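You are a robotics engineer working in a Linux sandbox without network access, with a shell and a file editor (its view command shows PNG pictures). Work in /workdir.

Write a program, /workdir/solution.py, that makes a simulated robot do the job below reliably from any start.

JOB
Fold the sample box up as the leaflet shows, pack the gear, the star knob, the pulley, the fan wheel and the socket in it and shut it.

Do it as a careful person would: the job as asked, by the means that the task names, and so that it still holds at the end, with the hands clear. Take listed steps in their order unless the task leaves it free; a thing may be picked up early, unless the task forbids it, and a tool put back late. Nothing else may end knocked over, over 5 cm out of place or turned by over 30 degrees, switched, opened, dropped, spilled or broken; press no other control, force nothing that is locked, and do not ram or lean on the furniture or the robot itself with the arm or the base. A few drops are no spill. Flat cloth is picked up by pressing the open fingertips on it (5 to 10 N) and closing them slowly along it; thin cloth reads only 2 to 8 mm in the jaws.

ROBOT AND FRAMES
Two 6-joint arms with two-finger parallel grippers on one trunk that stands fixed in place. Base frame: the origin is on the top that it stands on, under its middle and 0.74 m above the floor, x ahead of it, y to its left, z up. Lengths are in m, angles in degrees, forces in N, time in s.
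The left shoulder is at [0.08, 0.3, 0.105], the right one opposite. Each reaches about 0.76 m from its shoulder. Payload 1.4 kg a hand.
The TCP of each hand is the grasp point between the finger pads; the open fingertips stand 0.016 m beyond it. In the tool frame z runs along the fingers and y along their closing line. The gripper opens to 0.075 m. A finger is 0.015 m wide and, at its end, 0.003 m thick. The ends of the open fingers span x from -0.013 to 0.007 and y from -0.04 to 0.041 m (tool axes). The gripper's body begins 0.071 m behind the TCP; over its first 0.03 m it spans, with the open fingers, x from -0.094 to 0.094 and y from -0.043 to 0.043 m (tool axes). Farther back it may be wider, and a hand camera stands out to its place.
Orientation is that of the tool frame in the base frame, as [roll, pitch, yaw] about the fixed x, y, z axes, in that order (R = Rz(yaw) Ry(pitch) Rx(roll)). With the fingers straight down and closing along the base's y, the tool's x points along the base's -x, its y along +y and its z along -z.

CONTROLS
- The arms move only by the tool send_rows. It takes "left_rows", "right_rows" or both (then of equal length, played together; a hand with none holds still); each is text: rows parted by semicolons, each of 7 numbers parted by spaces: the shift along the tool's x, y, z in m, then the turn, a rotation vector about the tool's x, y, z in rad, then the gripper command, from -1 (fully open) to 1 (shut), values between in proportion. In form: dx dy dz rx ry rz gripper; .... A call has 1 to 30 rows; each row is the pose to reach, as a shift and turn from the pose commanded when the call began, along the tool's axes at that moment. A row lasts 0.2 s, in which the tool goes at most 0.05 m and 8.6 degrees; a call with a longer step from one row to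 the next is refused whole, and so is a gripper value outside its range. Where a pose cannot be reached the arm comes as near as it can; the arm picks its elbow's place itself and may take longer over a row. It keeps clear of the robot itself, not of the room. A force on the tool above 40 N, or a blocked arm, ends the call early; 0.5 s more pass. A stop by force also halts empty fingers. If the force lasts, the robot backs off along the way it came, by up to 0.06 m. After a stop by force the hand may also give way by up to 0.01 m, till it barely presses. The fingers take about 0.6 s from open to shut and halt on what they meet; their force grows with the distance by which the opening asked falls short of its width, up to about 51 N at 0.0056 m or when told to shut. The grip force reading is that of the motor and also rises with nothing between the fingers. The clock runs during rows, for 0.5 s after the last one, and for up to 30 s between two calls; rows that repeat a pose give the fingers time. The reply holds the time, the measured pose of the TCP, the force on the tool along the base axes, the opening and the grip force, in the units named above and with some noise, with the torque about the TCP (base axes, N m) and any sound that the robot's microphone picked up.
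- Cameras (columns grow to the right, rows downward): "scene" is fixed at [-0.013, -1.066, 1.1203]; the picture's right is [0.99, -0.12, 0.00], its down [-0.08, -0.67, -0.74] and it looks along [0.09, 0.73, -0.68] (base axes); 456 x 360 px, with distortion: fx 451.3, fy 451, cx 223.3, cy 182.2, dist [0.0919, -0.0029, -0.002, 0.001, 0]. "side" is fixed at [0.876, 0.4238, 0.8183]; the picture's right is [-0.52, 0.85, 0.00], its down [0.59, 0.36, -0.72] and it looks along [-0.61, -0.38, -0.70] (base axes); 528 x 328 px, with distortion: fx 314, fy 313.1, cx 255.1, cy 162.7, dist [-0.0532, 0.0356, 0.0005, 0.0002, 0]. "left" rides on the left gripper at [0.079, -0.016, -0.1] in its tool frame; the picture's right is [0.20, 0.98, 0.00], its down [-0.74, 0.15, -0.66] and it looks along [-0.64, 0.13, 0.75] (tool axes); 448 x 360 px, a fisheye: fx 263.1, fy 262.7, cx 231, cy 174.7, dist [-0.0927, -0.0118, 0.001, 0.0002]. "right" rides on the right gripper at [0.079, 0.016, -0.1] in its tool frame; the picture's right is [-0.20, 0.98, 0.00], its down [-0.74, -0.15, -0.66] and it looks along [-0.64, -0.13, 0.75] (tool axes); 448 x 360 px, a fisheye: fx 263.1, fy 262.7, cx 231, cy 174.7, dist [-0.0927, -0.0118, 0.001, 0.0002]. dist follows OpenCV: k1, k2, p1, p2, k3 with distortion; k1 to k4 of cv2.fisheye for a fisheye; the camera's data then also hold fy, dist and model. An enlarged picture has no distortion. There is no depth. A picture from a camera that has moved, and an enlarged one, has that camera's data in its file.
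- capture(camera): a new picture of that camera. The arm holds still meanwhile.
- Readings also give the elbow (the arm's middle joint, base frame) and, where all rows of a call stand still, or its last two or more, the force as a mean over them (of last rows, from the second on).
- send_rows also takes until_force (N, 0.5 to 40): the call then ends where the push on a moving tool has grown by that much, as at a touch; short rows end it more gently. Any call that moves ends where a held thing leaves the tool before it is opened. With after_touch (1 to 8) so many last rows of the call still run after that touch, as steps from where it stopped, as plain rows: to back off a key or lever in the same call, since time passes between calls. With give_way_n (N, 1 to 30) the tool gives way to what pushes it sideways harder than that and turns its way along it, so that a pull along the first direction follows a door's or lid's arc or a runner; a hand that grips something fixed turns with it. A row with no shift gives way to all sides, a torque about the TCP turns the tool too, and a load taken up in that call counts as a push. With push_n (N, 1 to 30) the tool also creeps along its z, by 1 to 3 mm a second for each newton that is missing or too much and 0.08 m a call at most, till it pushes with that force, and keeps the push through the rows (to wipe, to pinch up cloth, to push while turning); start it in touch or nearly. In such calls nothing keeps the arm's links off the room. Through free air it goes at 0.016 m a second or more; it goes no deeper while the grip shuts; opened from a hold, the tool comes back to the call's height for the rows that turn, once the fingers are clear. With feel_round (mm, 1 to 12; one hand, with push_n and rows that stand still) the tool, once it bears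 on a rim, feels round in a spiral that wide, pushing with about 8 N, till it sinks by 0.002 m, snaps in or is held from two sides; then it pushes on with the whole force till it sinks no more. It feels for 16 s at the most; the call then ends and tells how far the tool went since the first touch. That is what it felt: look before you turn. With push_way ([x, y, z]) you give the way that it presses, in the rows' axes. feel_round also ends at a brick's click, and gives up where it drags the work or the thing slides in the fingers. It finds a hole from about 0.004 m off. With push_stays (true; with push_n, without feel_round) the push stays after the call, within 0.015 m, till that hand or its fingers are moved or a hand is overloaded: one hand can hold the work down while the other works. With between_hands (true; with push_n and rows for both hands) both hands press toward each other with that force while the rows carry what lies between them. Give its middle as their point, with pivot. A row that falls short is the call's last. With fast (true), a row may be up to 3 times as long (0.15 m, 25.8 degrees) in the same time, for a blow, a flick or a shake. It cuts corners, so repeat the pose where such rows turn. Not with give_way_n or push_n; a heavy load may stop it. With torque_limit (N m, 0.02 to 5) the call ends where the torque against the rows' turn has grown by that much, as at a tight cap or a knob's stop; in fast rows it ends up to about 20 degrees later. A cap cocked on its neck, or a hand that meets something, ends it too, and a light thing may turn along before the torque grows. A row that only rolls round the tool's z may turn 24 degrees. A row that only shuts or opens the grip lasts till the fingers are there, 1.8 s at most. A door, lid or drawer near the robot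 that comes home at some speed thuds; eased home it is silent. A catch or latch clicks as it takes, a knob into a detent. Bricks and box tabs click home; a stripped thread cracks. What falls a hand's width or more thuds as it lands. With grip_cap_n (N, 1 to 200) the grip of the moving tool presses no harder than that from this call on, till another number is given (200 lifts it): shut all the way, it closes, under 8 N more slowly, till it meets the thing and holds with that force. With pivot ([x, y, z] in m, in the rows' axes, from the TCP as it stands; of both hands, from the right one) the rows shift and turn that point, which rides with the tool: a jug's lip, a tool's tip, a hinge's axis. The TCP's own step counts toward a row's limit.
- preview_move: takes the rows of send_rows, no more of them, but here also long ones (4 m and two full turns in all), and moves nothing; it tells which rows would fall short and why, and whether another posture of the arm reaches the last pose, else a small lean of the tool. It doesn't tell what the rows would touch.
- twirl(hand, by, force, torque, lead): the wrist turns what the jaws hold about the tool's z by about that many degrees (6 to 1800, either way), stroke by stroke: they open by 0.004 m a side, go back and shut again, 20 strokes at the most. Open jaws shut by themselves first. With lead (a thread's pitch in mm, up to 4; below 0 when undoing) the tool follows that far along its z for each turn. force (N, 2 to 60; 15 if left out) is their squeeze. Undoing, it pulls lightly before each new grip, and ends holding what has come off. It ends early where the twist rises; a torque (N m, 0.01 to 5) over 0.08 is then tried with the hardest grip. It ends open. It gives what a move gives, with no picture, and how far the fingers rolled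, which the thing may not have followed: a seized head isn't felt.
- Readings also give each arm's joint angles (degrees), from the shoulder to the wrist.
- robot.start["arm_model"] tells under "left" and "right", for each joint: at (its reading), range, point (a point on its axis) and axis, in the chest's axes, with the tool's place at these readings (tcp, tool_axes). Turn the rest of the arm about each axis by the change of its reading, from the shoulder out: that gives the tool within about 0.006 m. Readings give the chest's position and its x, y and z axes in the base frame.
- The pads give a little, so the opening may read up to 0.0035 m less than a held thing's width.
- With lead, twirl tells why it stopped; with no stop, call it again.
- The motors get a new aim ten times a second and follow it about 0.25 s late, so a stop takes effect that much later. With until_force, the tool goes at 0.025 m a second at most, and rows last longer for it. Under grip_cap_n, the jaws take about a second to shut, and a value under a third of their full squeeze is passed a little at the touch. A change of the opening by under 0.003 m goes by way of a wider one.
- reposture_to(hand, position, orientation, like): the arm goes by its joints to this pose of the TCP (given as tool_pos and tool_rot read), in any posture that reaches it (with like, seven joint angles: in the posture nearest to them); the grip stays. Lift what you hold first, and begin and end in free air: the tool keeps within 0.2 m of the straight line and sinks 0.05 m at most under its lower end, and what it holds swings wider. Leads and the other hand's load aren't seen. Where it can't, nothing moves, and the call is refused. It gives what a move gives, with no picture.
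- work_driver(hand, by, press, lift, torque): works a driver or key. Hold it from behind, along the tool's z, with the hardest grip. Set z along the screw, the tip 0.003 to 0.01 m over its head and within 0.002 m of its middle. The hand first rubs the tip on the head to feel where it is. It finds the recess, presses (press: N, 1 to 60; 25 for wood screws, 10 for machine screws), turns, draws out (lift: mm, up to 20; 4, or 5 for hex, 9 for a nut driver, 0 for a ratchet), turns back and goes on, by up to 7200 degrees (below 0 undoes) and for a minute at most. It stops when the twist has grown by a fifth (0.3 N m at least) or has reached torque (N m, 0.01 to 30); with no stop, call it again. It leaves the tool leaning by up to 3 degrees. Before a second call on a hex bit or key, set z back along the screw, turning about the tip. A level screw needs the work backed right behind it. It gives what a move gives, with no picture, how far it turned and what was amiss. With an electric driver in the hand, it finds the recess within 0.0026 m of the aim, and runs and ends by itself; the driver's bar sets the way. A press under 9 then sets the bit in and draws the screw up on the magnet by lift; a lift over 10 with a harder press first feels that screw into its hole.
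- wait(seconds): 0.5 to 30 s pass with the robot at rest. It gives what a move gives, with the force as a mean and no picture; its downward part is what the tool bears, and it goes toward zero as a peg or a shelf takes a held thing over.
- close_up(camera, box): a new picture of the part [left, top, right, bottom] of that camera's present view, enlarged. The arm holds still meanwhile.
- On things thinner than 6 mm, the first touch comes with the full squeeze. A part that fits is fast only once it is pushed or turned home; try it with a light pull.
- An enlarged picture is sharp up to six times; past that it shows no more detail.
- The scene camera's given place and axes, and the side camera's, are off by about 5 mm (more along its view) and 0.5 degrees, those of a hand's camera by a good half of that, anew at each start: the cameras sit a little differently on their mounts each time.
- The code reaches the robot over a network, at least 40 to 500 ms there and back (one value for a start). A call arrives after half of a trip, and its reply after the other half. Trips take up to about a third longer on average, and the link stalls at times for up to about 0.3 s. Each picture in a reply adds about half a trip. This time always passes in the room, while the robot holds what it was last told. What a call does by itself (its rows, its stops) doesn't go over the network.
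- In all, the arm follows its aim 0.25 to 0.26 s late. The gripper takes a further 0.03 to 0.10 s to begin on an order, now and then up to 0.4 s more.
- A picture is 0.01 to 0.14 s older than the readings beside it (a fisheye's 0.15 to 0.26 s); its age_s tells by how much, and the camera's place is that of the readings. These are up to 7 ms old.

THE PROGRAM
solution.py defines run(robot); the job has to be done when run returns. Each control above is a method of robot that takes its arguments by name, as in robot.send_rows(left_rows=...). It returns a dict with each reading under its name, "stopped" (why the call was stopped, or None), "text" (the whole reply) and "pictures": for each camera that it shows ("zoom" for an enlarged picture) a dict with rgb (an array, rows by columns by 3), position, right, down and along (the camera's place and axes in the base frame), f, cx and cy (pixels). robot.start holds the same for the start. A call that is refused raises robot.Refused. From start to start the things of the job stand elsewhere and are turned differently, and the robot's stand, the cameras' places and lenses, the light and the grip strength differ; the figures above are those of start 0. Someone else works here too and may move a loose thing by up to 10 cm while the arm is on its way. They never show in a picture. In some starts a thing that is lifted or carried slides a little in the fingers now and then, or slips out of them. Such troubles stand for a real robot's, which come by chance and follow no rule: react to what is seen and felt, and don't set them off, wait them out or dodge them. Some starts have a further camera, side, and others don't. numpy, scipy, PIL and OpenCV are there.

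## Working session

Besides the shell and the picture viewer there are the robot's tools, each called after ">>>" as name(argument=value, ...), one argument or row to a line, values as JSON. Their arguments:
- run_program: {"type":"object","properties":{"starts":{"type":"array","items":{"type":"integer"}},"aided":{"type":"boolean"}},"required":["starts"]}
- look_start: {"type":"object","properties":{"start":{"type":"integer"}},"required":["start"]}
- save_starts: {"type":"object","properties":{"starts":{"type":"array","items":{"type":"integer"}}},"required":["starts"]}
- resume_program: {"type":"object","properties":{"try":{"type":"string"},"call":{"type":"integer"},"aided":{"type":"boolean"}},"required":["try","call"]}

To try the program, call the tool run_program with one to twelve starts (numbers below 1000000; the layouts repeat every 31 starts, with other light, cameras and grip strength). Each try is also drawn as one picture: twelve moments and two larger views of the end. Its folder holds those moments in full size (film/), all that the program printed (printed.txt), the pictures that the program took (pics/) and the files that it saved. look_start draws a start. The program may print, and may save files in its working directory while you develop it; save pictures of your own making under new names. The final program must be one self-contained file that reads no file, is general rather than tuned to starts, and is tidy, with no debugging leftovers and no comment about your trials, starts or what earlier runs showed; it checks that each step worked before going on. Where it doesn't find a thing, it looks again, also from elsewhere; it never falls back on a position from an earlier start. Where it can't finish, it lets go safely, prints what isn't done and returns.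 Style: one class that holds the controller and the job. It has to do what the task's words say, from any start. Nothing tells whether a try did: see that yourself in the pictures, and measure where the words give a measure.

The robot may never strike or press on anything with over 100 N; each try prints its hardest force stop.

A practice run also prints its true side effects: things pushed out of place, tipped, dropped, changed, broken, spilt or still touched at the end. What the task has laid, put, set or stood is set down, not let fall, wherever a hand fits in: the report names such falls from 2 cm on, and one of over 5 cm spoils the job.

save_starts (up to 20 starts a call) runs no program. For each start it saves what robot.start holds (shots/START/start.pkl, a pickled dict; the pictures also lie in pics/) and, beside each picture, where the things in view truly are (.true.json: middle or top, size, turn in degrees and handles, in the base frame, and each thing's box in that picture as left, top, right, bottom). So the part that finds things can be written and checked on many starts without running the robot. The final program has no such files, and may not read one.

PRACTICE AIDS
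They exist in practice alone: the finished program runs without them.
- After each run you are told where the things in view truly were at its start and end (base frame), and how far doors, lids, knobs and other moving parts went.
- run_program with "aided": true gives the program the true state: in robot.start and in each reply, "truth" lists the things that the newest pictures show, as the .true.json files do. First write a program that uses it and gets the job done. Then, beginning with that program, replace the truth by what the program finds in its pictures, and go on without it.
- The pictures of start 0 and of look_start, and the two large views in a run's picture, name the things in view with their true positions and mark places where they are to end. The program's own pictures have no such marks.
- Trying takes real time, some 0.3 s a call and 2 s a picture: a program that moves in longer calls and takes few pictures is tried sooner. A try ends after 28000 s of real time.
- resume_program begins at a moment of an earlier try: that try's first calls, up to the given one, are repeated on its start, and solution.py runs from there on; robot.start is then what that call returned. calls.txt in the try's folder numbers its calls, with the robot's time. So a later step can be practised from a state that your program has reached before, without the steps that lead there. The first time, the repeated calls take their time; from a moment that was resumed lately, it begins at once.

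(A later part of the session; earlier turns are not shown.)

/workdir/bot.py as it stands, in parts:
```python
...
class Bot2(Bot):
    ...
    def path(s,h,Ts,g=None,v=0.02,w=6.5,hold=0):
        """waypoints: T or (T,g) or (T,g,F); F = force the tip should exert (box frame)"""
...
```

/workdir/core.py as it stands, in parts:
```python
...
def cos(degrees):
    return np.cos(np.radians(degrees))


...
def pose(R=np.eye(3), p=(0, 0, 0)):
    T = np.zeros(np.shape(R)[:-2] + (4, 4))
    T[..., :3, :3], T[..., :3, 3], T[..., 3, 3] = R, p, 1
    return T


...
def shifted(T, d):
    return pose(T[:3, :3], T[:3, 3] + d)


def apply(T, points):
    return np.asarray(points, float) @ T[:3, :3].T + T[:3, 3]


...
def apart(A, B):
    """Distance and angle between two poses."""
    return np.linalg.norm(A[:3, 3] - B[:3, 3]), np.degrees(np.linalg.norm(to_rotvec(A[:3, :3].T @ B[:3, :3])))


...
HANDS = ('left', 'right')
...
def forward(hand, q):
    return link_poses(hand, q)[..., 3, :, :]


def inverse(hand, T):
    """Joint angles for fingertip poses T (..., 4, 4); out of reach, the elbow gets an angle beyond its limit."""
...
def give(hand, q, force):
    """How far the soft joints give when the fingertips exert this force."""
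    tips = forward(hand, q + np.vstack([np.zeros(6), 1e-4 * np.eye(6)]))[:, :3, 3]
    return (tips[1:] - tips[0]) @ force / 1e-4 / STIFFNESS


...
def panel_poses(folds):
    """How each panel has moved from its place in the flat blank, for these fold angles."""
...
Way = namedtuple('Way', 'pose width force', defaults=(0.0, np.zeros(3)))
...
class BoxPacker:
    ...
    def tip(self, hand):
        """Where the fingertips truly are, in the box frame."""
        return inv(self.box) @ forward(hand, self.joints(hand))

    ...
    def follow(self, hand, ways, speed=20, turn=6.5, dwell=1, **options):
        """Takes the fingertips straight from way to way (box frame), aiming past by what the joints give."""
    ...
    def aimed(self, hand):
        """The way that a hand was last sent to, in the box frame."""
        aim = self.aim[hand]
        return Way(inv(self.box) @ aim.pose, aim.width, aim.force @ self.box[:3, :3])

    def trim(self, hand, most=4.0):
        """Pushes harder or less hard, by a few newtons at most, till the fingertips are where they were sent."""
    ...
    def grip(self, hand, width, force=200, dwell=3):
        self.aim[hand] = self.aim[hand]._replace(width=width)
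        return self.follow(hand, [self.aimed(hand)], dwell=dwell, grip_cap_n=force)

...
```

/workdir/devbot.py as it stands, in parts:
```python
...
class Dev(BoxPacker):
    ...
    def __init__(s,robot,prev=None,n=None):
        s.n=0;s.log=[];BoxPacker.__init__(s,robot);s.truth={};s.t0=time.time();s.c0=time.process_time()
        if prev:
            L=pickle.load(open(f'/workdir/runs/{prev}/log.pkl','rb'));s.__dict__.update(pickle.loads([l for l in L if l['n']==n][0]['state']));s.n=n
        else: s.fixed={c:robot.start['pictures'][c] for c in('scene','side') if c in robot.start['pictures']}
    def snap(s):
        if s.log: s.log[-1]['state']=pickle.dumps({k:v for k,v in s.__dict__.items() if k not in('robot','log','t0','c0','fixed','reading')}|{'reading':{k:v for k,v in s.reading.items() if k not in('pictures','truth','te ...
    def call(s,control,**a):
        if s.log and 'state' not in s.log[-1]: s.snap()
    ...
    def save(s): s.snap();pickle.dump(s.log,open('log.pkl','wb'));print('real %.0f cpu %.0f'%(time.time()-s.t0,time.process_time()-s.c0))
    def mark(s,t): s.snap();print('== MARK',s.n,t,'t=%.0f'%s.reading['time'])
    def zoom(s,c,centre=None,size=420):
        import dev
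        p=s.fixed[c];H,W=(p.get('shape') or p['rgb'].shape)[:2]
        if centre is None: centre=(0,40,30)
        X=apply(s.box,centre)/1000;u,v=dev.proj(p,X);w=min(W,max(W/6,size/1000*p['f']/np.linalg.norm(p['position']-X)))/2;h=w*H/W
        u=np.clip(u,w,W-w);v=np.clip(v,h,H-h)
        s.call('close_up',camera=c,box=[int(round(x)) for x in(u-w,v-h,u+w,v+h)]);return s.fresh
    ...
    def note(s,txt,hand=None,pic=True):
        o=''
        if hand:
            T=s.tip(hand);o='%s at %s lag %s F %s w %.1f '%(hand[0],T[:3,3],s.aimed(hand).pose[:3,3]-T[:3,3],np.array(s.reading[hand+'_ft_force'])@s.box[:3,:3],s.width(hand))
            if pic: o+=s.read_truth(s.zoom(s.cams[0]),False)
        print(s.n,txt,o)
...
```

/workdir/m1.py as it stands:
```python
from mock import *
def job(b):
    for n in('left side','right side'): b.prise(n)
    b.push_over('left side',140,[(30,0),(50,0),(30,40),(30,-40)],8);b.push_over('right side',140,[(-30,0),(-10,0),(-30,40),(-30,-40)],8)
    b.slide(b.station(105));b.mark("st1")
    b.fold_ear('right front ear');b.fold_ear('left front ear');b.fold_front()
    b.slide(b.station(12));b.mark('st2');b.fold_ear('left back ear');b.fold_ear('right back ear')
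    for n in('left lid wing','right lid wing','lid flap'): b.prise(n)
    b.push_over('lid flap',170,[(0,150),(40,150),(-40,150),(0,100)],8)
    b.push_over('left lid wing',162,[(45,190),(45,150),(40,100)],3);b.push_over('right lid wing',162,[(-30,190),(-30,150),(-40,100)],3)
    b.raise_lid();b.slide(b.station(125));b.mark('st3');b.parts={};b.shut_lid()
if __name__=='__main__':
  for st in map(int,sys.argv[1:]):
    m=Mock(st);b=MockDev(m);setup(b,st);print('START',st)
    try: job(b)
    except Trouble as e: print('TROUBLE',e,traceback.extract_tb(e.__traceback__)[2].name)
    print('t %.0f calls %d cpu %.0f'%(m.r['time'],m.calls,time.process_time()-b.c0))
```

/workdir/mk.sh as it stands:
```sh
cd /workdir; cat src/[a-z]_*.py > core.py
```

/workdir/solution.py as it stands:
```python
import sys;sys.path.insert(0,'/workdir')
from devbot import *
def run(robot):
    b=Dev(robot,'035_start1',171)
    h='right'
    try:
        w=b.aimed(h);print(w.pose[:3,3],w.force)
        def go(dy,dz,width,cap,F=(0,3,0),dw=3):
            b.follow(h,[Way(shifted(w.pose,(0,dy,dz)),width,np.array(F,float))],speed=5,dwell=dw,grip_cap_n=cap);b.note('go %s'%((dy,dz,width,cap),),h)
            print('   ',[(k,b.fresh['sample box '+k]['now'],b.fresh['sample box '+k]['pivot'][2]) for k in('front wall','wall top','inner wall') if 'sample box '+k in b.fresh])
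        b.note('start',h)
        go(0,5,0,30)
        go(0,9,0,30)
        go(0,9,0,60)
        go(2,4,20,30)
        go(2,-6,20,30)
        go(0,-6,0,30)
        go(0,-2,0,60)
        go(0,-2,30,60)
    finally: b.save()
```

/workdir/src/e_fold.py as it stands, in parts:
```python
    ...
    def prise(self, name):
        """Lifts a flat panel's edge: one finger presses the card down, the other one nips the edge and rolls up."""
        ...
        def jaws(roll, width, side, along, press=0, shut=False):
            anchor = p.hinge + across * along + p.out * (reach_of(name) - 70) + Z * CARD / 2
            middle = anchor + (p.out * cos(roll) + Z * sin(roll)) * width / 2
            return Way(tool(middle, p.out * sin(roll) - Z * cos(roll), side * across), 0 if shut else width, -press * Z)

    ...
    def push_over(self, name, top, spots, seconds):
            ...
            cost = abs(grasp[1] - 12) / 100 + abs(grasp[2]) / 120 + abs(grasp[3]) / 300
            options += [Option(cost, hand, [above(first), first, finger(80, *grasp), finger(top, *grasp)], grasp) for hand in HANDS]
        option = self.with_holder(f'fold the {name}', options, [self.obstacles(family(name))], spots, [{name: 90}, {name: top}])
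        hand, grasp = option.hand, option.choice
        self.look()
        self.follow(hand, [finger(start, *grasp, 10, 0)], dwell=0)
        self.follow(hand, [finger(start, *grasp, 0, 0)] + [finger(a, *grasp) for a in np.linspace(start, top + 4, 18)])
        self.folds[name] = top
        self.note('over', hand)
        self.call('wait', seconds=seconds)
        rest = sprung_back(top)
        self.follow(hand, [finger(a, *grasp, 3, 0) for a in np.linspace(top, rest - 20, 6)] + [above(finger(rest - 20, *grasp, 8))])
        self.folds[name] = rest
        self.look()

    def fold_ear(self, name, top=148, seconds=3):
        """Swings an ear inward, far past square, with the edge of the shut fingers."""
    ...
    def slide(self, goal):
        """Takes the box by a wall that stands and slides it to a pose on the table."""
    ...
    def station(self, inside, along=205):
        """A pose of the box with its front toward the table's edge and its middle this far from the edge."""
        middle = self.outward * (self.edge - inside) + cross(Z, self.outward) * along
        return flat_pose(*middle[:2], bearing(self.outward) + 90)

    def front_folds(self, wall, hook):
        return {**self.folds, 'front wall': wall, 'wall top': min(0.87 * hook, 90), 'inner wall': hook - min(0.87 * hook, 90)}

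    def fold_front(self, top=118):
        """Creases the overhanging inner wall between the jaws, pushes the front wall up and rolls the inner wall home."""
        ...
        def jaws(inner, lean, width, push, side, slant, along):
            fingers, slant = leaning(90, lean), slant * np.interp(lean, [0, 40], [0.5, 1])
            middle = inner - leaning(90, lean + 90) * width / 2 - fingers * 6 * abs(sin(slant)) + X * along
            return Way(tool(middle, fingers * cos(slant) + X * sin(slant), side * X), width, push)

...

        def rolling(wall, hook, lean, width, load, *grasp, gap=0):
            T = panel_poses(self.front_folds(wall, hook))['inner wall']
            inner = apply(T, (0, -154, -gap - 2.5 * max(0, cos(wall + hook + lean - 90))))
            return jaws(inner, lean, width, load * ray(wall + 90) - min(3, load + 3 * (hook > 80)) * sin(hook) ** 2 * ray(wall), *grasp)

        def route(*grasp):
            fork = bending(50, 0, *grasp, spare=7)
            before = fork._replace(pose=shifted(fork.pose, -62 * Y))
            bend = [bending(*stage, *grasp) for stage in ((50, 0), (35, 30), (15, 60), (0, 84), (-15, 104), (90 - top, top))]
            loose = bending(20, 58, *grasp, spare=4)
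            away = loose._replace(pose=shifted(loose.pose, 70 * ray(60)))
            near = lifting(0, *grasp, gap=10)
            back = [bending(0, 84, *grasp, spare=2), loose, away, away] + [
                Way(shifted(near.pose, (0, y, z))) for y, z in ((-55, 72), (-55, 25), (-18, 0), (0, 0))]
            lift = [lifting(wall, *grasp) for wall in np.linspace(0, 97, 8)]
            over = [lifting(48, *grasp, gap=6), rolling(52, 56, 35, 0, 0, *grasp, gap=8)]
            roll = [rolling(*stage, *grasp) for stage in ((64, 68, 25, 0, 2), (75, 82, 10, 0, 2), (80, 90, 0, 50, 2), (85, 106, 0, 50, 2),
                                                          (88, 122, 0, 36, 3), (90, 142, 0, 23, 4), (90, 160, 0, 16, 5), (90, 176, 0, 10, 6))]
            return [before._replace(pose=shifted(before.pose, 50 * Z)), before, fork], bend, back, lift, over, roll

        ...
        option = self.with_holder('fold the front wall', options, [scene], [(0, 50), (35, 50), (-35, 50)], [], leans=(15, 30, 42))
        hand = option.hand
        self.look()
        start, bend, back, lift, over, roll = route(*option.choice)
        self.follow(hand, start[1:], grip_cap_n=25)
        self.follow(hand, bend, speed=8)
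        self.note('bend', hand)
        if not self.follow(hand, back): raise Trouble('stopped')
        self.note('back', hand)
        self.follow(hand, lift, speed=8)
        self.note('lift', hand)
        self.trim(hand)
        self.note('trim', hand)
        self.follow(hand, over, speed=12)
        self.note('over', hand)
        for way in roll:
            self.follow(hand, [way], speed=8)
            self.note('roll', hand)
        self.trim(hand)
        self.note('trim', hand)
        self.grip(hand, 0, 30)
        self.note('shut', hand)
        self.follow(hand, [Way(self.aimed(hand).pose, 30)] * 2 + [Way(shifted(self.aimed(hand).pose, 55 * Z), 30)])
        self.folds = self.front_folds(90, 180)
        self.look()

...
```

>>> resume_program(
  try="035_start1",
  call=171,
  aided=true,
)

```text
start 1: the program crashed; ended at 324 s after 2 calls; force stops 0; side effects: sample box is still touched; sample box front is still touched; sample box inner is still touched; picture: runs/036_start1/film.png
truly, at the start (base frame, m): sample box middle [0.224, 0.011, 0.002], turned 70.0 degrees; gear middle [0.411, 0.369, 0.017], turned -142.0 degrees; sample box inside top [0.223, 0.011, 0.003], turned 70.0 degrees; star knob middle [0.348, 0.32, 0.017], turned -142.0 degrees; pulley middle [0.459, 0.308, 0.017], turned -142.0 degrees; fan wheel middle [0.396, 0.258, 0.017], turned -142.0 degrees; socket middle [0.507, 0.246, 0.017], turned -142.0 degrees; sample board middle [0.424, 0.288, 0.004], turned -142.0 degrees; sample box left front ear middle [0.283, -0.126, 0.002], turned to -0.0 degrees (shut 90.0, open 0.0); sample box right front ear middle [0.357, 0.079, 0.002], turned to -0.0 degrees (shut 90.0, open 0.0); sample box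 right side middle [0.261, 0.114, 0.002], turned to 0.0 degrees (shut 90.0, open 0.0); sample box inner wall middle [0.366, -0.04, 0.002], turned to 0.0 degrees (shut 90.0, open 0.0); sample box wall top middle [0.342, -0.032, 0.002], turned to -0.0 degrees (shut 90.0, open 0.0); sample box right back ear middle [0.169, 0.147, 0.002], turned to 0.0 degrees (shut 90.0, open 0.0); sample box front wall middle [0.318, -0.023, 0.002], turned to -0.0 degrees (shut 90.0, open 0.0); sample box left side middle [0.187, -0.092, 0.002], turned to 0.0 degrees (shut 90.0, open 0.0)
truly, at the end (base frame, m): sample box middle [0.295, -0.014, 0.001], turned 46.0 degrees; gear middle [0.411, 0.369, 0.017], turned -142.0 degrees; sample box inside top [0.294, -0.013, 0.003], turned 46.0 degrees; star knob middle [0.348, 0.32, 0.017], turned -142.0 degrees; pulley middle [0.459, 0.308, 0.017], turned -142.0 degrees; fan wheel middle [0.396, 0.258, 0.017], turned -142.0 degrees; socket middle [0.507, 0.246, 0.017], turned -142.0 degrees; sample box wall top middle [0.347, -0.065, 0.046], turned to 96.4 degrees (shut 90.0, open 0.0); sample box inner wall middle [0.338, -0.056, 0.025], turned to 59.4 degrees (shut 90.0, open 0.0); sample box front wall middle [0.35, -0.067, 0.024], turned to 90.6 degrees (shut 90.0, open 0.0); sample box back wall middle [0.224, 0.055, 0.002], turned to 0.2 degrees (shut 90.0, open 0.0); sample box left front ear middle [0.306, -0.106, 0.024], turned to 91.7 degrees (shut 90.0, open 0.0); sample box right front ear middle [0.387, -0.023, 0.024], turned to 91.4 degrees (shut 90.0, open 0.0); sample box left back ear middle [0.164, -0.008, 0.024], turned to -1.0 degrees (shut 90.0, open 0.0); sample box right back ear middle [0.285, 0.117, 0.024], turned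 to -1.1 degrees (shut 90.0, open 0.0); sample box left side middle [0.235, -0.076, 0.024], turned to 90.3 degrees (shut 90.0, open 0.0)
truly, parts that move: sample box left front ear turns from 90 (shut) to 0 (open) degrees: -0 at the start, -0 to 105 on the way, 91.7 at the end; sample box right front ear turns from 90 (shut) to 0 (open) degrees: -0 at the start, -0 to 102.7 on the way, 91.4 at the end; sample box right side turns from 90 (shut) to 0 (open) degrees: 0 at the start, 0 to 78.8 on the way, 78.8 at the end; sample box inner wall turns from 90 (shut) to 0 (open) degrees: 0 at the start, 0 to 59.4 on the way, 59.4 at the end; sample box wall top turns from 90 (shut) to 0 (open) degrees: -0 at the start, -0 to 100.9 on the way, 96.4 at the end; sample box right back ear turns from 90 (shut) to 0 (open) degrees: 0 at the start, -1.2 to 0 on the way, -1.1 at the end; sample box front wall turns from 90 (shut) to 0 (open) degrees: -0 at the start, -0 to 91.6 on the way, 90.6 at the end; sample box left side turns from 90 (shut) to 0 (open) degrees: 0 at the start, 0 to 90.7 on the way, 90.3 at the end
[0.0 -72 78] [0.0 0.0 0.0]
172 start r at [0.7 -69 28] lag [-0.7 -2.7 50] F [-3.4 -2.5 9.7] w 16.0 
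real 3 cpu 0
Traceback (most recent call last):
  File "solution.py", line 12, in run
    go(0,5,0,30)
    ~~^^^^^^^^^^
  File "solution.py", line 9, in go
    b.follow(h,[Way(shifted(w.pose,(0,dy,dz)),width,np.array(F,float))],speed=5,dwell=dw,grip_cap_n=cap);b.note('go %s'%((dy,dz,width,cap),),h)
    ~~~~~~~~^^^^^^^^^^^^^^^^^^^^^^^^^^^^^^^^^^^^^^^^^^^^^^^^^^^^^^^^^^^^^^^^^^^^^^^^^^^^^^^^^^^^^^^^^^^^
  File "/workdir/core.py", line 381, in follow
    return self.send(hand, rows + rows[-1:] * dwell, **options)
           ~~~~~~~~~^^^^^^^^^^^^^^^^^^^^^^^^^^^^^^^^^^^^^^^^^^^
  File "/workdir/core.py", line 358, in send
    reply = self.call('send_rows', **{f'{hand}_rows': ';'.join(text)}, **options)
  File "/workdir/devbot.py", line 18, in call
    r=BoxPacker.call(s,control,**a);s.n+=1
  File "/workdir/core.py", line 342, in call
    reply = getattr(self.robot, control)(**arguments)
Refused: row 1 steps farther than a row can; nothing moved
```

```bash
cd /workdir; python3 - <<'E'
s=open('devbot.py').read()
s=s.replace("""[0]['state']));s.n=n
""","""[0]['state']));s.n=n
            for h in HANDS:
                q=inverse(h,s.aim[h].pose);T=forward(h,inverse(h,s.commanded[h])+s.offsets[h])
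                if apart(forward(h,q+give(h,q,s.aim[h].force)),T)[0]>2: s.aim[h]=Way(T,s.reading[h+'_width']*1e3);print('aim reset',h)
""")
open('devbot.py','w').write(s)
s=open('solution.py').read()
s=s.replace("w=b.aimed(h);print(w.pose[:3,3],w.force)","w=b.aimed(h);print(w.pose[:3,3],w.force);w=Way(pose(b.tip(h)[:3,:3],(0,-72,23)))")
open('solution.py','w').write(s)
E
```

```text
(no output)
```

>>> resume_program(
  try="035_start1",
  call=171,
  aided=true,
)

```text
start 1: the program ran to its end; ended at 340 s after 17 calls; force stops 1, the hardest at 40 N; side effects: sample box is still touched; sample box front is still touched; sample box inner is still touched; picture: runs/037_start1/film.png
truly, at the start (base frame, m): sample box middle [0.224, 0.011, 0.002], turned 70.0 degrees; gear middle [0.411, 0.369, 0.017], turned -142.0 degrees; sample box inside top [0.223, 0.011, 0.003], turned 70.0 degrees; star knob middle [0.348, 0.32, 0.017], turned -142.0 degrees; pulley middle [0.459, 0.308, 0.017], turned -142.0 degrees; fan wheel middle [0.396, 0.258, 0.017], turned -142.0 degrees; socket middle [0.507, 0.246, 0.017], turned -142.0 degrees; sample board middle [0.424, 0.288, 0.004], turned -142.0 degrees; sample box left front ear middle [0.283, -0.126, 0.002], turned to -0.0 degrees (shut 90.0, open 0.0); sample box right front ear middle [0.357, 0.079, 0.002], turned to -0.0 degrees (shut 90.0, open 0.0); sample box right side middle [0.261, 0.114, 0.002], turned to 0.0 degrees (shut 90.0, open 0.0); sample box inner wall middle [0.366, -0.04, 0.002], turned to 0.0 degrees (shut 90.0, open 0.0); sample box wall top middle [0.342, -0.032, 0.002], turned to -0.0 degrees (shut 90.0, open 0.0); sample box right back ear middle [0.169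, 0.147, 0.002], turned to 0.0 degrees (shut 90.0, open 0.0); sample box front wall middle [0.318, -0.023, 0.002], turned to -0.0 degrees (shut 90.0, open 0.0); sample box left side middle [0.187, -0.092, 0.002], turned to 0.0 degrees (shut 90.0, open 0.0)
truly, at the end (base frame, m): sample box middle [0.295, -0.014, 0.002], turned 46.0 degrees; gear middle [0.411, 0.369, 0.017], turned -142.0 degrees; sample box inside top [0.294, -0.013, 0.003], turned 46.0 degrees; star knob middle [0.348, 0.32, 0.017], turned -142.0 degrees; pulley middle [0.459, 0.308, 0.017], turned -142.0 degrees; fan wheel middle [0.396, 0.258, 0.017], turned -142.0 degrees; socket middle [0.507, 0.246, 0.017], turned -142.0 degrees; sample box inner wall middle [0.337, -0.054, 0.03], turned to 65.7 degrees (shut 90.0, open 0.0); sample box wall top middle [0.348, -0.066, 0.047], turned to 79.7 degrees (shut 90.0, open 0.0); sample box front wall middle [0.351, -0.068, 0.024], turned to 89.2 degrees (shut 90.0, open 0.0); sample box back wall middle [0.224, 0.055, 0.002], turned to 0.0 degrees (shut 90.0, open 0.0); sample box left front ear middle [0.307, -0.107, 0.025], turned to 91.0 degrees (shut 90.0, open 0.0); sample box right front ear middle [0.389, -0.023, 0.025], turned to 91.0 degrees (shut 90.0, open 0.0); sample box left back ear middle [0.164, -0.009, 0.024], turned to -1.0 degrees (shut 90.0, open 0.0); sample box right back ear middle [0.286, 0.117, 0.024], turned to -1.1 degrees (shut 90.0, open 0.0); sample box left side middle [0.235, -0.077, 0.024], turned to 88.3 degrees (shut 90.0, open 0.0)
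truly, parts that move: sample box left front ear turns from 90 (shut) to 0 (open) degrees: -0 at the start, -0 to 92.2 on the way, 91 at the end; sample box right front ear turns from 90 (shut) to 0 (open) degrees: -0 at the start, -0 to 92.2 on the way, 91 at the end; sample box right side turns from 90 (shut) to 0 (open) degrees: 0 at the start, 0 to 0 on the way, 0 at the end; sample box inner wall turns from 90 (shut) to 0 (open) degrees: 0 at the start, 0 to 84.6 on the way, 65.7 at the end; sample box wall top turns from 90 (shut) to 0 (open) degrees: -0 at the start, -0 to 96.4 on the way, 79.7 at the end; sample box right back ear turns from 90 (shut) to 0 (open) degrees: 0 at the start, -1.1 to 0 on the way, -1.1 at the end; sample box front wall turns from 90 (shut) to 0 (open) degrees: -0 at the start, -0 to 90.6 on the way, 89.2 at the end; sample box left side turns from 90 (shut) to 0 (open) degrees: 0 at the start, 0 to 90.3 on the way, 88.3 at the end
aim reset right
[-0.2 -65 23] [0.0 0.0 0.0]
172 start r at [0.7 -69 28] lag [-1.0 3.7 -5.5] F [-3.4 -2.5 9.7] w 16.0 
174 go (0, 5, 0, 30) r at [0.7 -69 29] lag [-0.7 -3.4 -1.3] F [2.6 -4.3 4.3] w 16.0 
    [('front wall', 90.6, 0.002), ('wall top', 96.1, 0.047), ('inner wall', 59.7, 0.046)]
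176 go (0, 9, 0, 30) r at [1.0 -68 31] lag [-1.0 -3.7 0.5] F [-1.7 -2.5 -1.9] w 15.7 iw=60
    [('front wall', 90.6, 0.003), ('wall top', 95.7, 0.048), ('inner wall', 60.3, 0.047)]
178 go (0, 9, 0, 60) r at [0.9 -68 32] lag [-0.9 -3.5 -0.2] F [0.4 -4.5 -0.6] w 14.6 iw=67 wt=91
    [('front wall', 90.4, 0.004), ('wall top', 91.2, 0.049), ('inner wall', 67.0, 0.049)]
  >> 179 stopped in row 2 (right hand): the force on the tool passed its limit at 40 N (the readings are from after the stop); the commanded pose is now the measured one
180 go (2, 4, 20, 30) r at [1.4 -69 33] lag [0.0 0.0 0.0] F [-2.3 0.5 0.5] w 25.1 moved [0.9 -1.7] 0 iw=54 wt=88
    [('front wall', 90.2, 0.002), ('wall top', 88.9, 0.047), ('inner wall', 54.8, 0.047)]
182 go (2, -6, 20, 30) r at [1.9 -68 21] lag [-1.9 -2.5 -4.3] F [-0.5 -3.3 7.4] w 20.4 moved [0.9 -1.7] 0 iw=59 wt=96
    [('front wall', 90.6, 0.002), ('wall top', 96.2, 0.047), ('inner wall', 59.5, 0.046)]
184 go (0, -6, 0, 30) r at [2.1 -68 21] lag [-2.1 -3.8 -3.9] F [-1.7 -2.9 10.7] w 18.4 moved [0.7 -1.6] 0 iw=69 wt=89
    [('front wall', 90.6, 0.002), ('wall top', 89.5, 0.047), ('inner wall', 69.2, 0.047)]
186 go (0, -2, 0, 60) r at [2.6 -69 23] lag [-2.6 -3.4 -2.3] F [-2.3 -5.0 4.4] w 15.3 moved [1.1 -1.2] -0 iw=84 wt=79
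    [('front wall', 90.6, 0.003), ('wall top', 79.4, 0.048), ('inner wall', 84.6, 0.049)]
188 go (0, -2, 30, 60) r at [1.7 -64 21] lag [-1.7 -8.1 -0.1] F [0.1 -1.4 0.9] w 32.7 iw=65 lfe=91 ls=88
    [('front wall', 89.2, 0.002), ('wall top', 79.7, 0.047), ('inner wall', 65.8, 0.048)]
real 50 cpu 0
```

```bash
cd /workdir
python3 - <<'E'
s=open('src/e_fold.py').read()
a=s.index("        def rolling(");b=s.index("        def route(")
s=s[:a]+'''        def rolling(wall, hook, lean, width, load, *grasp, gap=0):
            T = panel_poses(self.front_folds(wall, hook))['inner wall']
            inner = apply(T, (0, -158, -gap - 2.5 * max(0, cos(wall + hook + lean - 90))))
            return jaws(inner, lean, width, -load * Z, *grasp)

'''+s[b:]
a=s.index("            roll = [rolling(");b=s.index("            return [before._replace(pose=shifted(before.pose, 50 * Z)), before, fork]")
s=s[:a]+'''            roll = [rolling(*stage, *grasp) for stage in ((66, 68, 25, 0, 0), (78, 82, 10, 0, 1), (83, 90, 0, 54, 2), (86, 106, 0, 52, 3),
                                                          (89, 122, 0, 38, 5), (90, 140, 0, 30, 3))]
            roll += [jaws(np.array([0, -50, z]), 0, 29, 0 * Z, *grasp) for z in (14, 6)]
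'''+s[b:]
a=s.index("        self.trim(hand)\n        self.note('trim', hand)\n        self.grip(hand, 0, 30)");b=s.index("        self.follow(hand, [Way(self.aimed(hand).pose, 30)] * 2")
s=s[:a]+'''        home = Way(shifted(roll[-1].pose, -6 * Y))
        for squeeze in (50, 6, 50, 6):
            self.follow(hand, [home], dwell=5, grip_cap_n=squeeze)
            self.note('shut', hand)
        self.grip(hand, 30)
'''+s[b:]
s=s.replace("self.follow(hand, [Way(self.aimed(hand).pose, 30)] * 2 + [Way(shifted(self.aimed(hand).pose, 55 * Z), 30)])","self.follow(hand, [Way(shifted(home.pose, 65 * Z), 30)])")
s=s.replace("        self.note('lift', hand)\n        self.trim(hand)\n        self.note('trim', hand)\n","        self.trim(hand)\n        self.note('lift', hand)\n")
s=s.replace("        self.note('back', hand)\n","").replace("        self.note('over', hand)\n        for way in roll","        for way in roll")
open('src/e_fold.py','w').write(s)
E
sh mk.sh; python3 m1.py 1 2>&1 | grep -A1 -i "front wall"
cat > solution.py <<'E'
import sys;sys.path.insert(0,'/workdir')
from devbot import *
def run(robot):
    b=Dev(robot,'033_start1',133)
    try:
        b.fold_front();b.mark('front')
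    finally: b.save()
E
```

```text
  fold the front wall: r (-1, 30, 0) m0.80 (6) | (180, 30, -95) [0.0 50] m0.75
  slide the box: r None [-93 0.0 24]
```

>>> resume_program(
  try="033_start1",
  call=133,
  aided=true,
)

```text
start 1: the program ran to its end; ended at 331 s after 40 calls; force stops 0; side effects: sample box is still touched; picture: runs/038_start1/film.png
truly, at the start (base frame, m): sample box middle [0.224, 0.011, 0.002], turned 70.0 degrees; gear middle [0.411, 0.369, 0.017], turned -142.0 degrees; sample box inside top [0.223, 0.011, 0.003], turned 70.0 degrees; star knob middle [0.348, 0.32, 0.017], turned -142.0 degrees; pulley middle [0.459, 0.308, 0.017], turned -142.0 degrees; fan wheel middle [0.396, 0.258, 0.017], turned -142.0 degrees; socket middle [0.507, 0.246, 0.017], turned -142.0 degrees; sample board middle [0.424, 0.288, 0.004], turned -142.0 degrees; sample box left front ear middle [0.283, -0.126, 0.002], turned to -0.0 degrees (shut 90.0, open 0.0); sample box right front ear middle [0.357, 0.079, 0.002], turned to -0.0 degrees (shut 90.0, open 0.0); sample box right side middle [0.261, 0.114, 0.002], turned to 0.0 degrees (shut 90.0, open 0.0); sample box inner wall middle [0.366, -0.04, 0.002], turned to 0.0 degrees (shut 90.0, open 0.0); sample box wall top middle [0.342, -0.032, 0.002], turned to -0.0 degrees (shut 90.0, open 0.0); sample box right back ear middle [0.169, 0.147, 0.002], turned to 0.0 degrees (shut 90.0, open 0.0); sample box front wall middle [0.318, -0.023, 0.002], turned to -0.0 degrees (shut 90.0, open 0.0); sample box left side middle [0.187, -0.092, 0.002], turned to 0.0 degrees (shut 90.0, open 0.0)
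truly, at the end (base frame, m): sample box middle [0.295, -0.014, 0.001], turned 46.0 degrees; gear middle [0.411, 0.369, 0.017], turned -142.0 degrees; sample box inside top [0.294, -0.013, 0.003], turned 46.0 degrees; star knob middle [0.348, 0.32, 0.017], turned -142.0 degrees; pulley middle [0.459, 0.308, 0.017], turned -142.0 degrees; fan wheel middle [0.396, 0.258, 0.017], turned -142.0 degrees; socket middle [0.507, 0.246, 0.017], turned -142.0 degrees; sample box wall top middle [0.347, -0.066, 0.047], turned to 74.9 degrees (shut 90.0, open 0.0); sample box back wall middle [0.224, 0.055, 0.002], turned to 0.2 degrees (shut 90.0, open 0.0); sample box inner wall middle [0.345, -0.063, 0.026], turned to 103.9 degrees (shut 90.0, open 0.0); sample box front wall middle [0.35, -0.068, 0.024], turned to 89.6 degrees (shut 90.0, open 0.0); sample box left front ear middle [0.307, -0.107, 0.025], turned to 89.6 degrees (shut 90.0, open 0.0); sample box right front ear middle [0.388, -0.024, 0.025], turned to 89.6 degrees (shut 90.0, open 0.0); sample box left back ear middle [0.163, -0.008, 0.024], turned to -1.0 degrees (shut 90.0, open 0.0); sample box right back ear middle [0.285, 0.117, 0.024], turned to -1.1 degrees (shut 90.0, open 0.0); sample box left side middle [0.234, -0.077, 0.024], turned to 88.6 degrees (shut 90.0, open 0.0)
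truly, parts that move: sample box left front ear turns from 90 (shut) to 0 (open) degrees: -0 at the start, -0 to 104.4 on the way, 89.6 at the end; sample box right front ear turns from 90 (shut) to 0 (open) degrees: -0 at the start, -0 to 100.9 on the way, 89.6 at the end; sample box right side turns from 90 (shut) to 0 (open) degrees: 0 at the start, 0 to 92.1 on the way, 92.1 at the end; sample box inner wall turns from 90 (shut) to 0 (open) degrees: 0 at the start, 0 to 110.2 on the way, 103.9 at the end; sample box wall top turns from 90 (shut) to 0 (open) degrees: -0 at the start, -0 to 97.2 on the way, 74.9 at the end; sample box right back ear turns from 90 (shut) to 0 (open) degrees: 0 at the start, -1.2 to 0 on the way, -1.1 at the end; sample box front wall turns from 90 (shut) to 0 (open) degrees: -0 at the start, -0 to 91.5 on the way, 89.6 at the end; sample box left side turns from 90 (shut) to 0 (open) degrees: 0 at the start, 0 to 90.6 on the way, 88.6 at the end
  fold the front wall: r (-1, 30, 0) m0.80 (6) | (180, 30, -95) [0.0 50] m0.75
142 bend r at [-0.4 -119 8.1] lag [0.4 2.1 -1.2] F [0.4 -3.7 3.2] w 10.5 fw=3 iw=11 wt=97
145 lift r at [-0.2 -78 35] lag [0.2 -0.5 4.8] F [1.2 -9.1 -0.4] w 0.0 fw=91 iw=2 lfe=104 rfe=100 wt=47
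148 roll r at [0.5 -75 73] lag [-0.5 1.9 0.3] F [-1.8 0.6 -1.7] w 0.0 fw=66 lfe=94 rfe=90 wt=60
150 roll r at [0.5 -55 63] lag [-0.5 1.7 -0.4] F [-3.3 -0.5 0.1] w 0.0 fw=77 iw=4 rfe=93 wt=72
152 roll r at [0.8 -71 56] lag [-0.8 -2.9 -0.6] F [0.1 -0.4 3.7] w 53.9 fw=80 iw=7 rfe=99 wt=80
154 roll r at [0.8 -67 45] lag [-0.8 -3.0 -1.0] F [1.1 -0.3 5.0] w 51.9 iw=9 ls=89 wt=92
156 roll r at [0.2 -64 39] lag [-0.2 0.4 -4.2] F [0.5 -2.0 18.0] w 40.2 fw=82 iw=25 wt=87
158 roll r at [0.1 -65 36] lag [-0.1 0.8 -9.1] F [-3.1 -1.4 20] w 32.9 fw=88 iw=68 rs=92 wt=59
160 roll r at [1.0 -67 17.6] lag [-1.0 2.2 -2.1] F [0.3 -1.4 3.6] w 21.9 iw=57 lfe=89 rfe=89 wt=92
162 roll r at [1.5 -65 10.1] lag [-1.5 0.4 -2.5] F [2.3 -0.5 4.5] w 28.5 wt=96
164 shut r at [1.4 -73 10.1] lag [-1.4 2.4 -2.6] F [-0.7 -1.9 6.8] w 8.5 fw=90 iw=110 wt=69
166 shut r at [1.5 -73 10.0] lag [-1.5 2.4 -2.5] F [-1.0 -1.4 6.2] w 9.1 
168 shut r at [1.6 -73 10.3] lag [-1.6 2.5 -2.7] F [1.2 -1.6 5.1] w 8.7 
170 shut r at [1.5 -73 10.0] lag [-1.5 2.5 -2.4] F [1.9 -2.1 6.1] w 9.2 iw=107 wt=72
173 look iw=103 wt=74
== MARK 173 front t=331
real 178 cpu 1
```

```bash
cd /workdir; cat > solution.py <<'E'
import sys;sys.path.insert(0,'/workdir')
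from devbot import *
def run(robot):
    b=Dev(robot,'038_start1',173)
    h='right'
    try:
        R=b.aimed(h).pose[:3,:3]
        def go(p,F,width=0,sp=10):
            b.follow(h,[Way(pose(R,p),width,np.array(F,float))],speed=sp,dwell=3,grip_cap_n=200);print(list(k for k in b.reading if not k.startswith(('left','right'))));b.note('go %s %s'%(p,F),h)
            print('   ',[(k,b.fresh['sample box '+k]['now'],b.fresh['sample box '+k]['pivot'][2]) for k in('front wall','wall top','inner wall') if 'sample box '+k in b.fresh])
        go((0,-72,62),(0,0,0))
        go((0,-72,49),(0,0,-5),sp=4)
        go((0,-72,48),(0,0,-15))
        go((0,-72,48),(0,0,-25))
        go((0,-72,80),(0,0,0))
        for c in('right',): b.call('capture',camera=c)
        b.zoom('side',(0,-60,20),200);b.zoom('scene',(0,-60,20),200)
        b.mark('pressed')
    finally: b.save()
E
```

```text
(no output)
```

>>> resume_program(
  try="038_start1",
  call=173,
  aided=true,
)

```text
start 1: the program ran to its end; ended at 345 s after 13 calls; force stops 0; side effects: sample box is still touched; picture: runs/039_start1/film.png
truly, at the start (base frame, m): sample box middle [0.224, 0.011, 0.002], turned 70.0 degrees; gear middle [0.411, 0.369, 0.017], turned -142.0 degrees; sample box inside top [0.223, 0.011, 0.003], turned 70.0 degrees; star knob middle [0.348, 0.32, 0.017], turned -142.0 degrees; pulley middle [0.459, 0.308, 0.017], turned -142.0 degrees; fan wheel middle [0.396, 0.258, 0.017], turned -142.0 degrees; socket middle [0.507, 0.246, 0.017], turned -142.0 degrees; sample board middle [0.424, 0.288, 0.004], turned -142.0 degrees; sample box left front ear middle [0.283, -0.126, 0.002], turned to -0.0 degrees (shut 90.0, open 0.0); sample box right front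 ear middle [0.357, 0.079, 0.002], turned to -0.0 degrees (shut 90.0, open 0.0); sample box right side middle [0.261, 0.114, 0.002], turned to 0.0 degrees (shut 90.0, open 0.0); sample box inner wall middle [0.366, -0.04, 0.002], turned to 0.0 degrees (shut 90.0, open 0.0); sample box wall top middle [0.342, -0.032, 0.002], turned to -0.0 degrees (shut 90.0, open 0.0); sample box right back ear middle [0.169, 0.147, 0.002], turned to 0.0 degrees (shut 90.0, open 0.0); sample box front wall middle [0.318, -0.023, 0.002], turned to -0.0 degrees (shut 90.0, open 0.0); sample box left side middle [0.187, -0.092, 0.002], turned to 0.0 degrees (shut 90.0, open 0.0)
truly, at the end (base frame, m): sample box middle [0.295, -0.014, 0.001], turned 46.0 degrees; gear middle [0.411, 0.369, 0.017], turned -142.0 degrees; sample box inside top [0.294, -0.013, 0.003], turned 46.0 degrees; star knob middle [0.348, 0.32, 0.017], turned -142.0 degrees; pulley middle [0.459, 0.308, 0.017], turned -142.0 degrees; fan wheel middle [0.396, 0.258, 0.017], turned -142.0 degrees; socket middle [0.507, 0.246, 0.017], turned -142.0 degrees; sample box back wall middle [0.224, 0.055, 0.002], turned to 0.2 degrees (shut 90.0, open 0.0); sample box wall top middle [0.348, -0.066, 0.046], turned to 91.3 degrees (shut 90.0, open 0.0); sample box inner wall middle [0.345, -0.063, 0.024], turned to 87.8 degrees (shut 90.0, open 0.0); sample box front wall middle [0.35, -0.068, 0.024], turned to 89.3 degrees (shut 90.0, open 0.0); sample box left front ear middle [0.307, -0.107, 0.024], turned to 89.6 degrees (shut 90.0, open 0.0); sample box left back ear middle [0.164, -0.008, 0.024], turned to -1.0 degrees (shut 90.0, open 0.0); sample box right back ear middle [0.285, 0.117, 0.024], turned to -1.1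 degrees (shut 90.0, open 0.0); sample box right front ear middle [0.388, -0.024, 0.024], turned to 89.6 degrees (shut 90.0, open 0.0); sample box left side middle [0.235, -0.077, 0.024], turned to 89.3 degrees (shut 90.0, open 0.0)
truly, parts that move: sample box left front ear turns from 90 (shut) to 0 (open) degrees: -0 at the start, -0 to 103.3 on the way, 89.6 at the end; sample box right front ear turns from 90 (shut) to 0 (open) degrees: -0 at the start, -0 to 100.3 on the way, 89.6 at the end; sample box right side turns from 90 (shut) to 0 (open) degrees: 0 at the start, 0 to 92.1 on the way, 92.1 at the end; sample box inner wall turns from 90 (shut) to 0 (open) degrees: 0 at the start, 0 to 109.8 on the way, 87.8 at the end; sample box wall top turns from 90 (shut) to 0 (open) degrees: -0 at the start, -0 to 100.1 on the way, 91.3 at the end; sample box right back ear turns from 90 (shut) to 0 (open) degrees: 0 at the start, -1.2 to 0 on the way, -1.1 at the end; sample box front wall turns from 90 (shut) to 0 (open) degrees: -0 at the start, -0 to 91.5 on the way, 89.3 at the end; sample box left side turns from 90 (shut) to 0 (open) degrees: 0 at the start, 0 to 90.8 on the way, 89.3 at the end
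['stopped', 'text', 'time', 'chest position', 'chest axes', 'truth', 'pictures']
175 go (0, -72, 62) (0, 0, 0) r at [-0.6 -71 63] lag [0.6 -0.7 -1.0] F [0.6 -0.3 1.1] w 0.0 
    [('front wall', 89.6, 0.002), ('wall top', 75.2, 0.047), ('inner wall', 103.6, 0.048)]
  >> 176 heard: click, click
['stopped', 'text', 'time', 'chest position', 'chest axes', 'heard', 'truth', 'pictures']
177 go (0, -72, 49) (0, 0, -5) r at [-3.3 -72 48] lag [3.3 -0.3 0.8] F [2.9 -0.4 6.8] w 0.0 iw=97 wt=81
    [('front wall', 89.4, 0.002), ('wall top', 81.1, 0.047), ('inner wall', 97.9, 0.048)]
['stopped', 'text', 'time', 'chest position', 'chest axes', 'truth', 'pictures']
179 go (0, -72, 48) (0, 0, -15) r at [-4.1 -71 47] lag [4.1 -0.8 1.4] F [-1.8 0.2 17.0] w 0.0 iw=95 wt=83
    [('front wall', 89.5, 0.002), ('wall top', 83.4, 0.047), ('inner wall', 95.6, 0.047)]
['stopped', 'text', 'time', 'chest position', 'chest axes', 'truth', 'pictures']
181 go (0, -72, 48) (0, 0, -25) r at [-6.5 -71 43] lag [6.5 -1.3 5.4] F [-1.5 0.9 24] w 0.0 iw=88 wt=91
    [('front wall', 89.6, 0.002), ('wall top', 91.1, 0.047), ('inner wall', 88.0, 0.046)]
['stopped', 'text', 'time', 'chest position', 'chest axes', 'truth', 'pictures']
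183 go (0, -72, 80) (0, 0, 0) r at [-0.9 -71 80] lag [0.9 -0.6 0.2] F [1.9 -0.2 0.3] w 0.0 
    [('front wall', 89.3, 0.002), ('wall top', 91.3, 0.047), ('inner wall', 87.8, 0.046)]
== MARK 186 pressed t=343
real 47 cpu 0
```

```bash
cd /workdir
python3 - <<'E'
s=open('src/e_fold.py').read()
a=s.index("        for squeeze in (50, 6, 50, 6):");b=s.index("        self.folds = self.front_folds(90, 180)")
s=s[:a]+'''        self.follow(hand, [home], dwell=5, grip_cap_n=50)
        self.note('shut', hand)
        self.grip(hand, 30)
        press = jaws(np.array([0, -72, 48]), 0, 0, -22 * Z, *option.choice)
        hover = Way(shifted(press.pose, 16 * Z))
        self.follow(hand, [hover._replace(width=30), hover, hover])
        self.follow(hand, [Way(press.pose), press], speed=4, dwell=3)
        self.note('press', hand)
        self.follow(hand, [Way(press.pose), Way(shifted(press.pose, 35 * Z))])
'''+s[b:]
s=s.replace('''        for way in roll:
            self.follow(hand, [way], speed=8)
            self.note('roll', hand)
''','''        for part in (roll[:4], roll[4:6], roll[6:]):
            self.follow(hand, part, speed=6)
            self.note('roll', hand)
''')
open('src/e_fold.py','w').write(s)
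E
sh mk.sh
cat > solution.py <<'E'
import sys;sys.path.insert(0,'/workdir')
from devbot import *
def run(robot):
    b=Dev(robot,'039_start1',186)
    try:
        b.slide(b.station(12));b.mark('st2');b.fold_ear('left back ear');b.fold_ear('right back ear');b.mark('ears')
        for n in('left lid wing','right lid wing','lid flap'): b.prise(n)
        b.mark('prised')
    finally: b.save()
E
```

```text
(no output)
```

>>> resume_program(
  try="039_start1",
  call=186,
  aided=true,
)

```text
start 1: the program ran to its end; ended at 497 s after 69 calls; force stops 0; side effects: none; picture: runs/040_start1/film.png
truly, at the start (base frame, m): sample box middle [0.224, 0.011, 0.002], turned 70.0 degrees; gear middle [0.411, 0.369, 0.017], turned -142.0 degrees; sample box inside top [0.223, 0.011, 0.003], turned 70.0 degrees; star knob middle [0.348, 0.32, 0.017], turned -142.0 degrees; pulley middle [0.459, 0.308, 0.017], turned -142.0 degrees; fan wheel middle [0.396, 0.258, 0.017], turned -142.0 degrees; socket middle [0.507, 0.246, 0.017], turned -142.0 degrees; sample board middle [0.424, 0.288, 0.004], turned -142.0 degrees; sample box left front ear middle [0.283, -0.126, 0.002], turned to -0.0 degrees (shut 90.0, open 0.0); sample box right front ear middle [0.357, 0.079, 0.002], turned to -0.0 degrees (shut 90.0, open 0.0); sample box right side middle [0.261, 0.114, 0.002], turned to 0.0 degrees (shut 90.0, open 0.0); sample box inner wall middle [0.366, -0.04, 0.002], turned to 0.0 degrees (shut 90.0, open 0.0); sample box wall top middle [0.342, -0.032, 0.002], turned to -0.0 degrees (shut 90.0, open 0.0); sample box right back ear middle [0.169, 0.147, 0.002], turned to 0.0 degrees (shut 90.0, open 0.0); sample box front wall middle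 [0.318, -0.023, 0.002], turned to -0.0 degrees (shut 90.0, open 0.0); sample box left side middle [0.187, -0.092, 0.002], turned to 0.0 degrees (shut 90.0, open 0.0)
truly, at the end (base frame, m): sample box middle [0.366, -0.078, 0.002], turned 45.0 degrees; gear middle [0.411, 0.369, 0.017], turned -142.0 degrees; sample box inside top [0.365, -0.076, 0.003], turned 45.0 degrees; star knob middle [0.348, 0.32, 0.017], turned -142.0 degrees; pulley middle [0.459, 0.308, 0.017], turned -142.0 degrees; fan wheel middle [0.396, 0.258, 0.017], turned -142.0 degrees; socket middle [0.507, 0.246, 0.017], turned -142.0 degrees; sample box lid flap middle [0.168, 0.124, 0.002], turned to 1.4 degrees (shut 90.0, open 0.0); sample box lid middle [0.231, 0.06, 0.002], turned to 0.1 degrees (shut 90.0, open 0.0); sample box left lid wing middle [0.16, -0.006, 0.01], turned to 29.1 degrees (shut 90.0, open 0.0); sample box right lid wing middle [0.298, 0.13, 0.01], turned to 29.4 degrees (shut 90.0, open 0.0); sample box back wall middle [0.297, -0.007, 0.002], turned to -0.1 degrees (shut 90.0, open 0.0); sample box right back ear middle [0.357, 0.019, 0.024], turned to 84.6 degrees (shut 90.0, open 0.0); sample box left back ear middle [0.271, -0.068, 0.024], turned to 89.1 degrees (shut 90.0, open 0.0); sample box left front ear middle [0.376, -0.171, 0.024], turned to 89.6 degrees (shut 90.0, open 0.0); sample box left side middle [0.305, -0.138, 0.024], turned to 89.4 degrees (shut 90.0, open 0.0)
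truly, parts that move: sample box left front ear turns from 90 (shut) to 0 (open) degrees: -0 at the start, -0 to 89.6 on the way, 89.6 at the end; sample box right front ear turns from 90 (shut) to 0 (open) degrees: -0 at the start, -0 to 89.6 on the way, 89.6 at the end; sample box right side turns from 90 (shut) to 0 (open) degrees: 0 at the start, 0 to 90.7 on the way, 90.7 at the end; sample box inner wall turns from 90 (shut) to 0 (open) degrees: 0 at the start, 0 to 103.8 on the way, 87.9 at the end; sample box wall top turns from 90 (shut) to 0 (open) degrees: -0 at the start, -0 to 91.3 on the way, 91.2 at the end; sample box right back ear turns from 90 (shut) to 0 (open) degrees: 0 at the start, -1.1 to 147.5 on the way, 84.6 at the end; sample box front wall turns from 90 (shut) to 0 (open) degrees: -0 at the start, -0 to 89.6 on the way, 89.4 at the end; sample box left side turns from 90 (shut) to 0 (open) degrees: 0 at the start, 0 to 89.5 on the way, 89.4 at the end
  slide the box: r None [-87 0.0 24]
190 look rs=89
193 pinch r at [-87 0.2 24] lag [-0.6 -0.2 -0.1] F [2.0 0.7 0.7] w 2.3 
197 look moved [-3.3 -0.1] 0 
== MARK 197 st2 t=367
  fold the left back ear: r (270, 0, 28, -15) m0.83 (112) | (135, 15, -50) [50 20] m0.78
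205 over r at [-67 42 15.8] lag [4.5 2.0 0.3] F [0.4 1.3 -0.9] w 0.0 lbe=155
208 look lbe=89
  fold the right back ear: l (150, 0, 28, -15) m0.04 (40) | (225, 15, -50) [-50 20] m0.47
217 over l at [52 57 18.7] lag [-6.9 -2.0 -0.1] F [0.3 5.1 2.4] w 0.1 rbe=147
220 look rbe=84
== MARK 220 ears t=426
  lift the left lid wing: l (1, 0, 28) [-86 204 1.0]
228 nip 64.3 45.8 
231 nip 63.6 51.8 
233 look llw=29
  lift the right lid wing: l (-1, 0, 28) [86 204 1.0]
239 nip 68.8 46.9 
242 nip 68.4 56.7 
244 look moved [1.6 0.3] -0 rlw=29
  lift the lid flap: l (-1, 0, 28) [0.0 268 1.0]
250 nip 66.1 48.7 
253 nip 66.2 33.1 
== MARK 255 prised t=496
real 353 cpu 2
```

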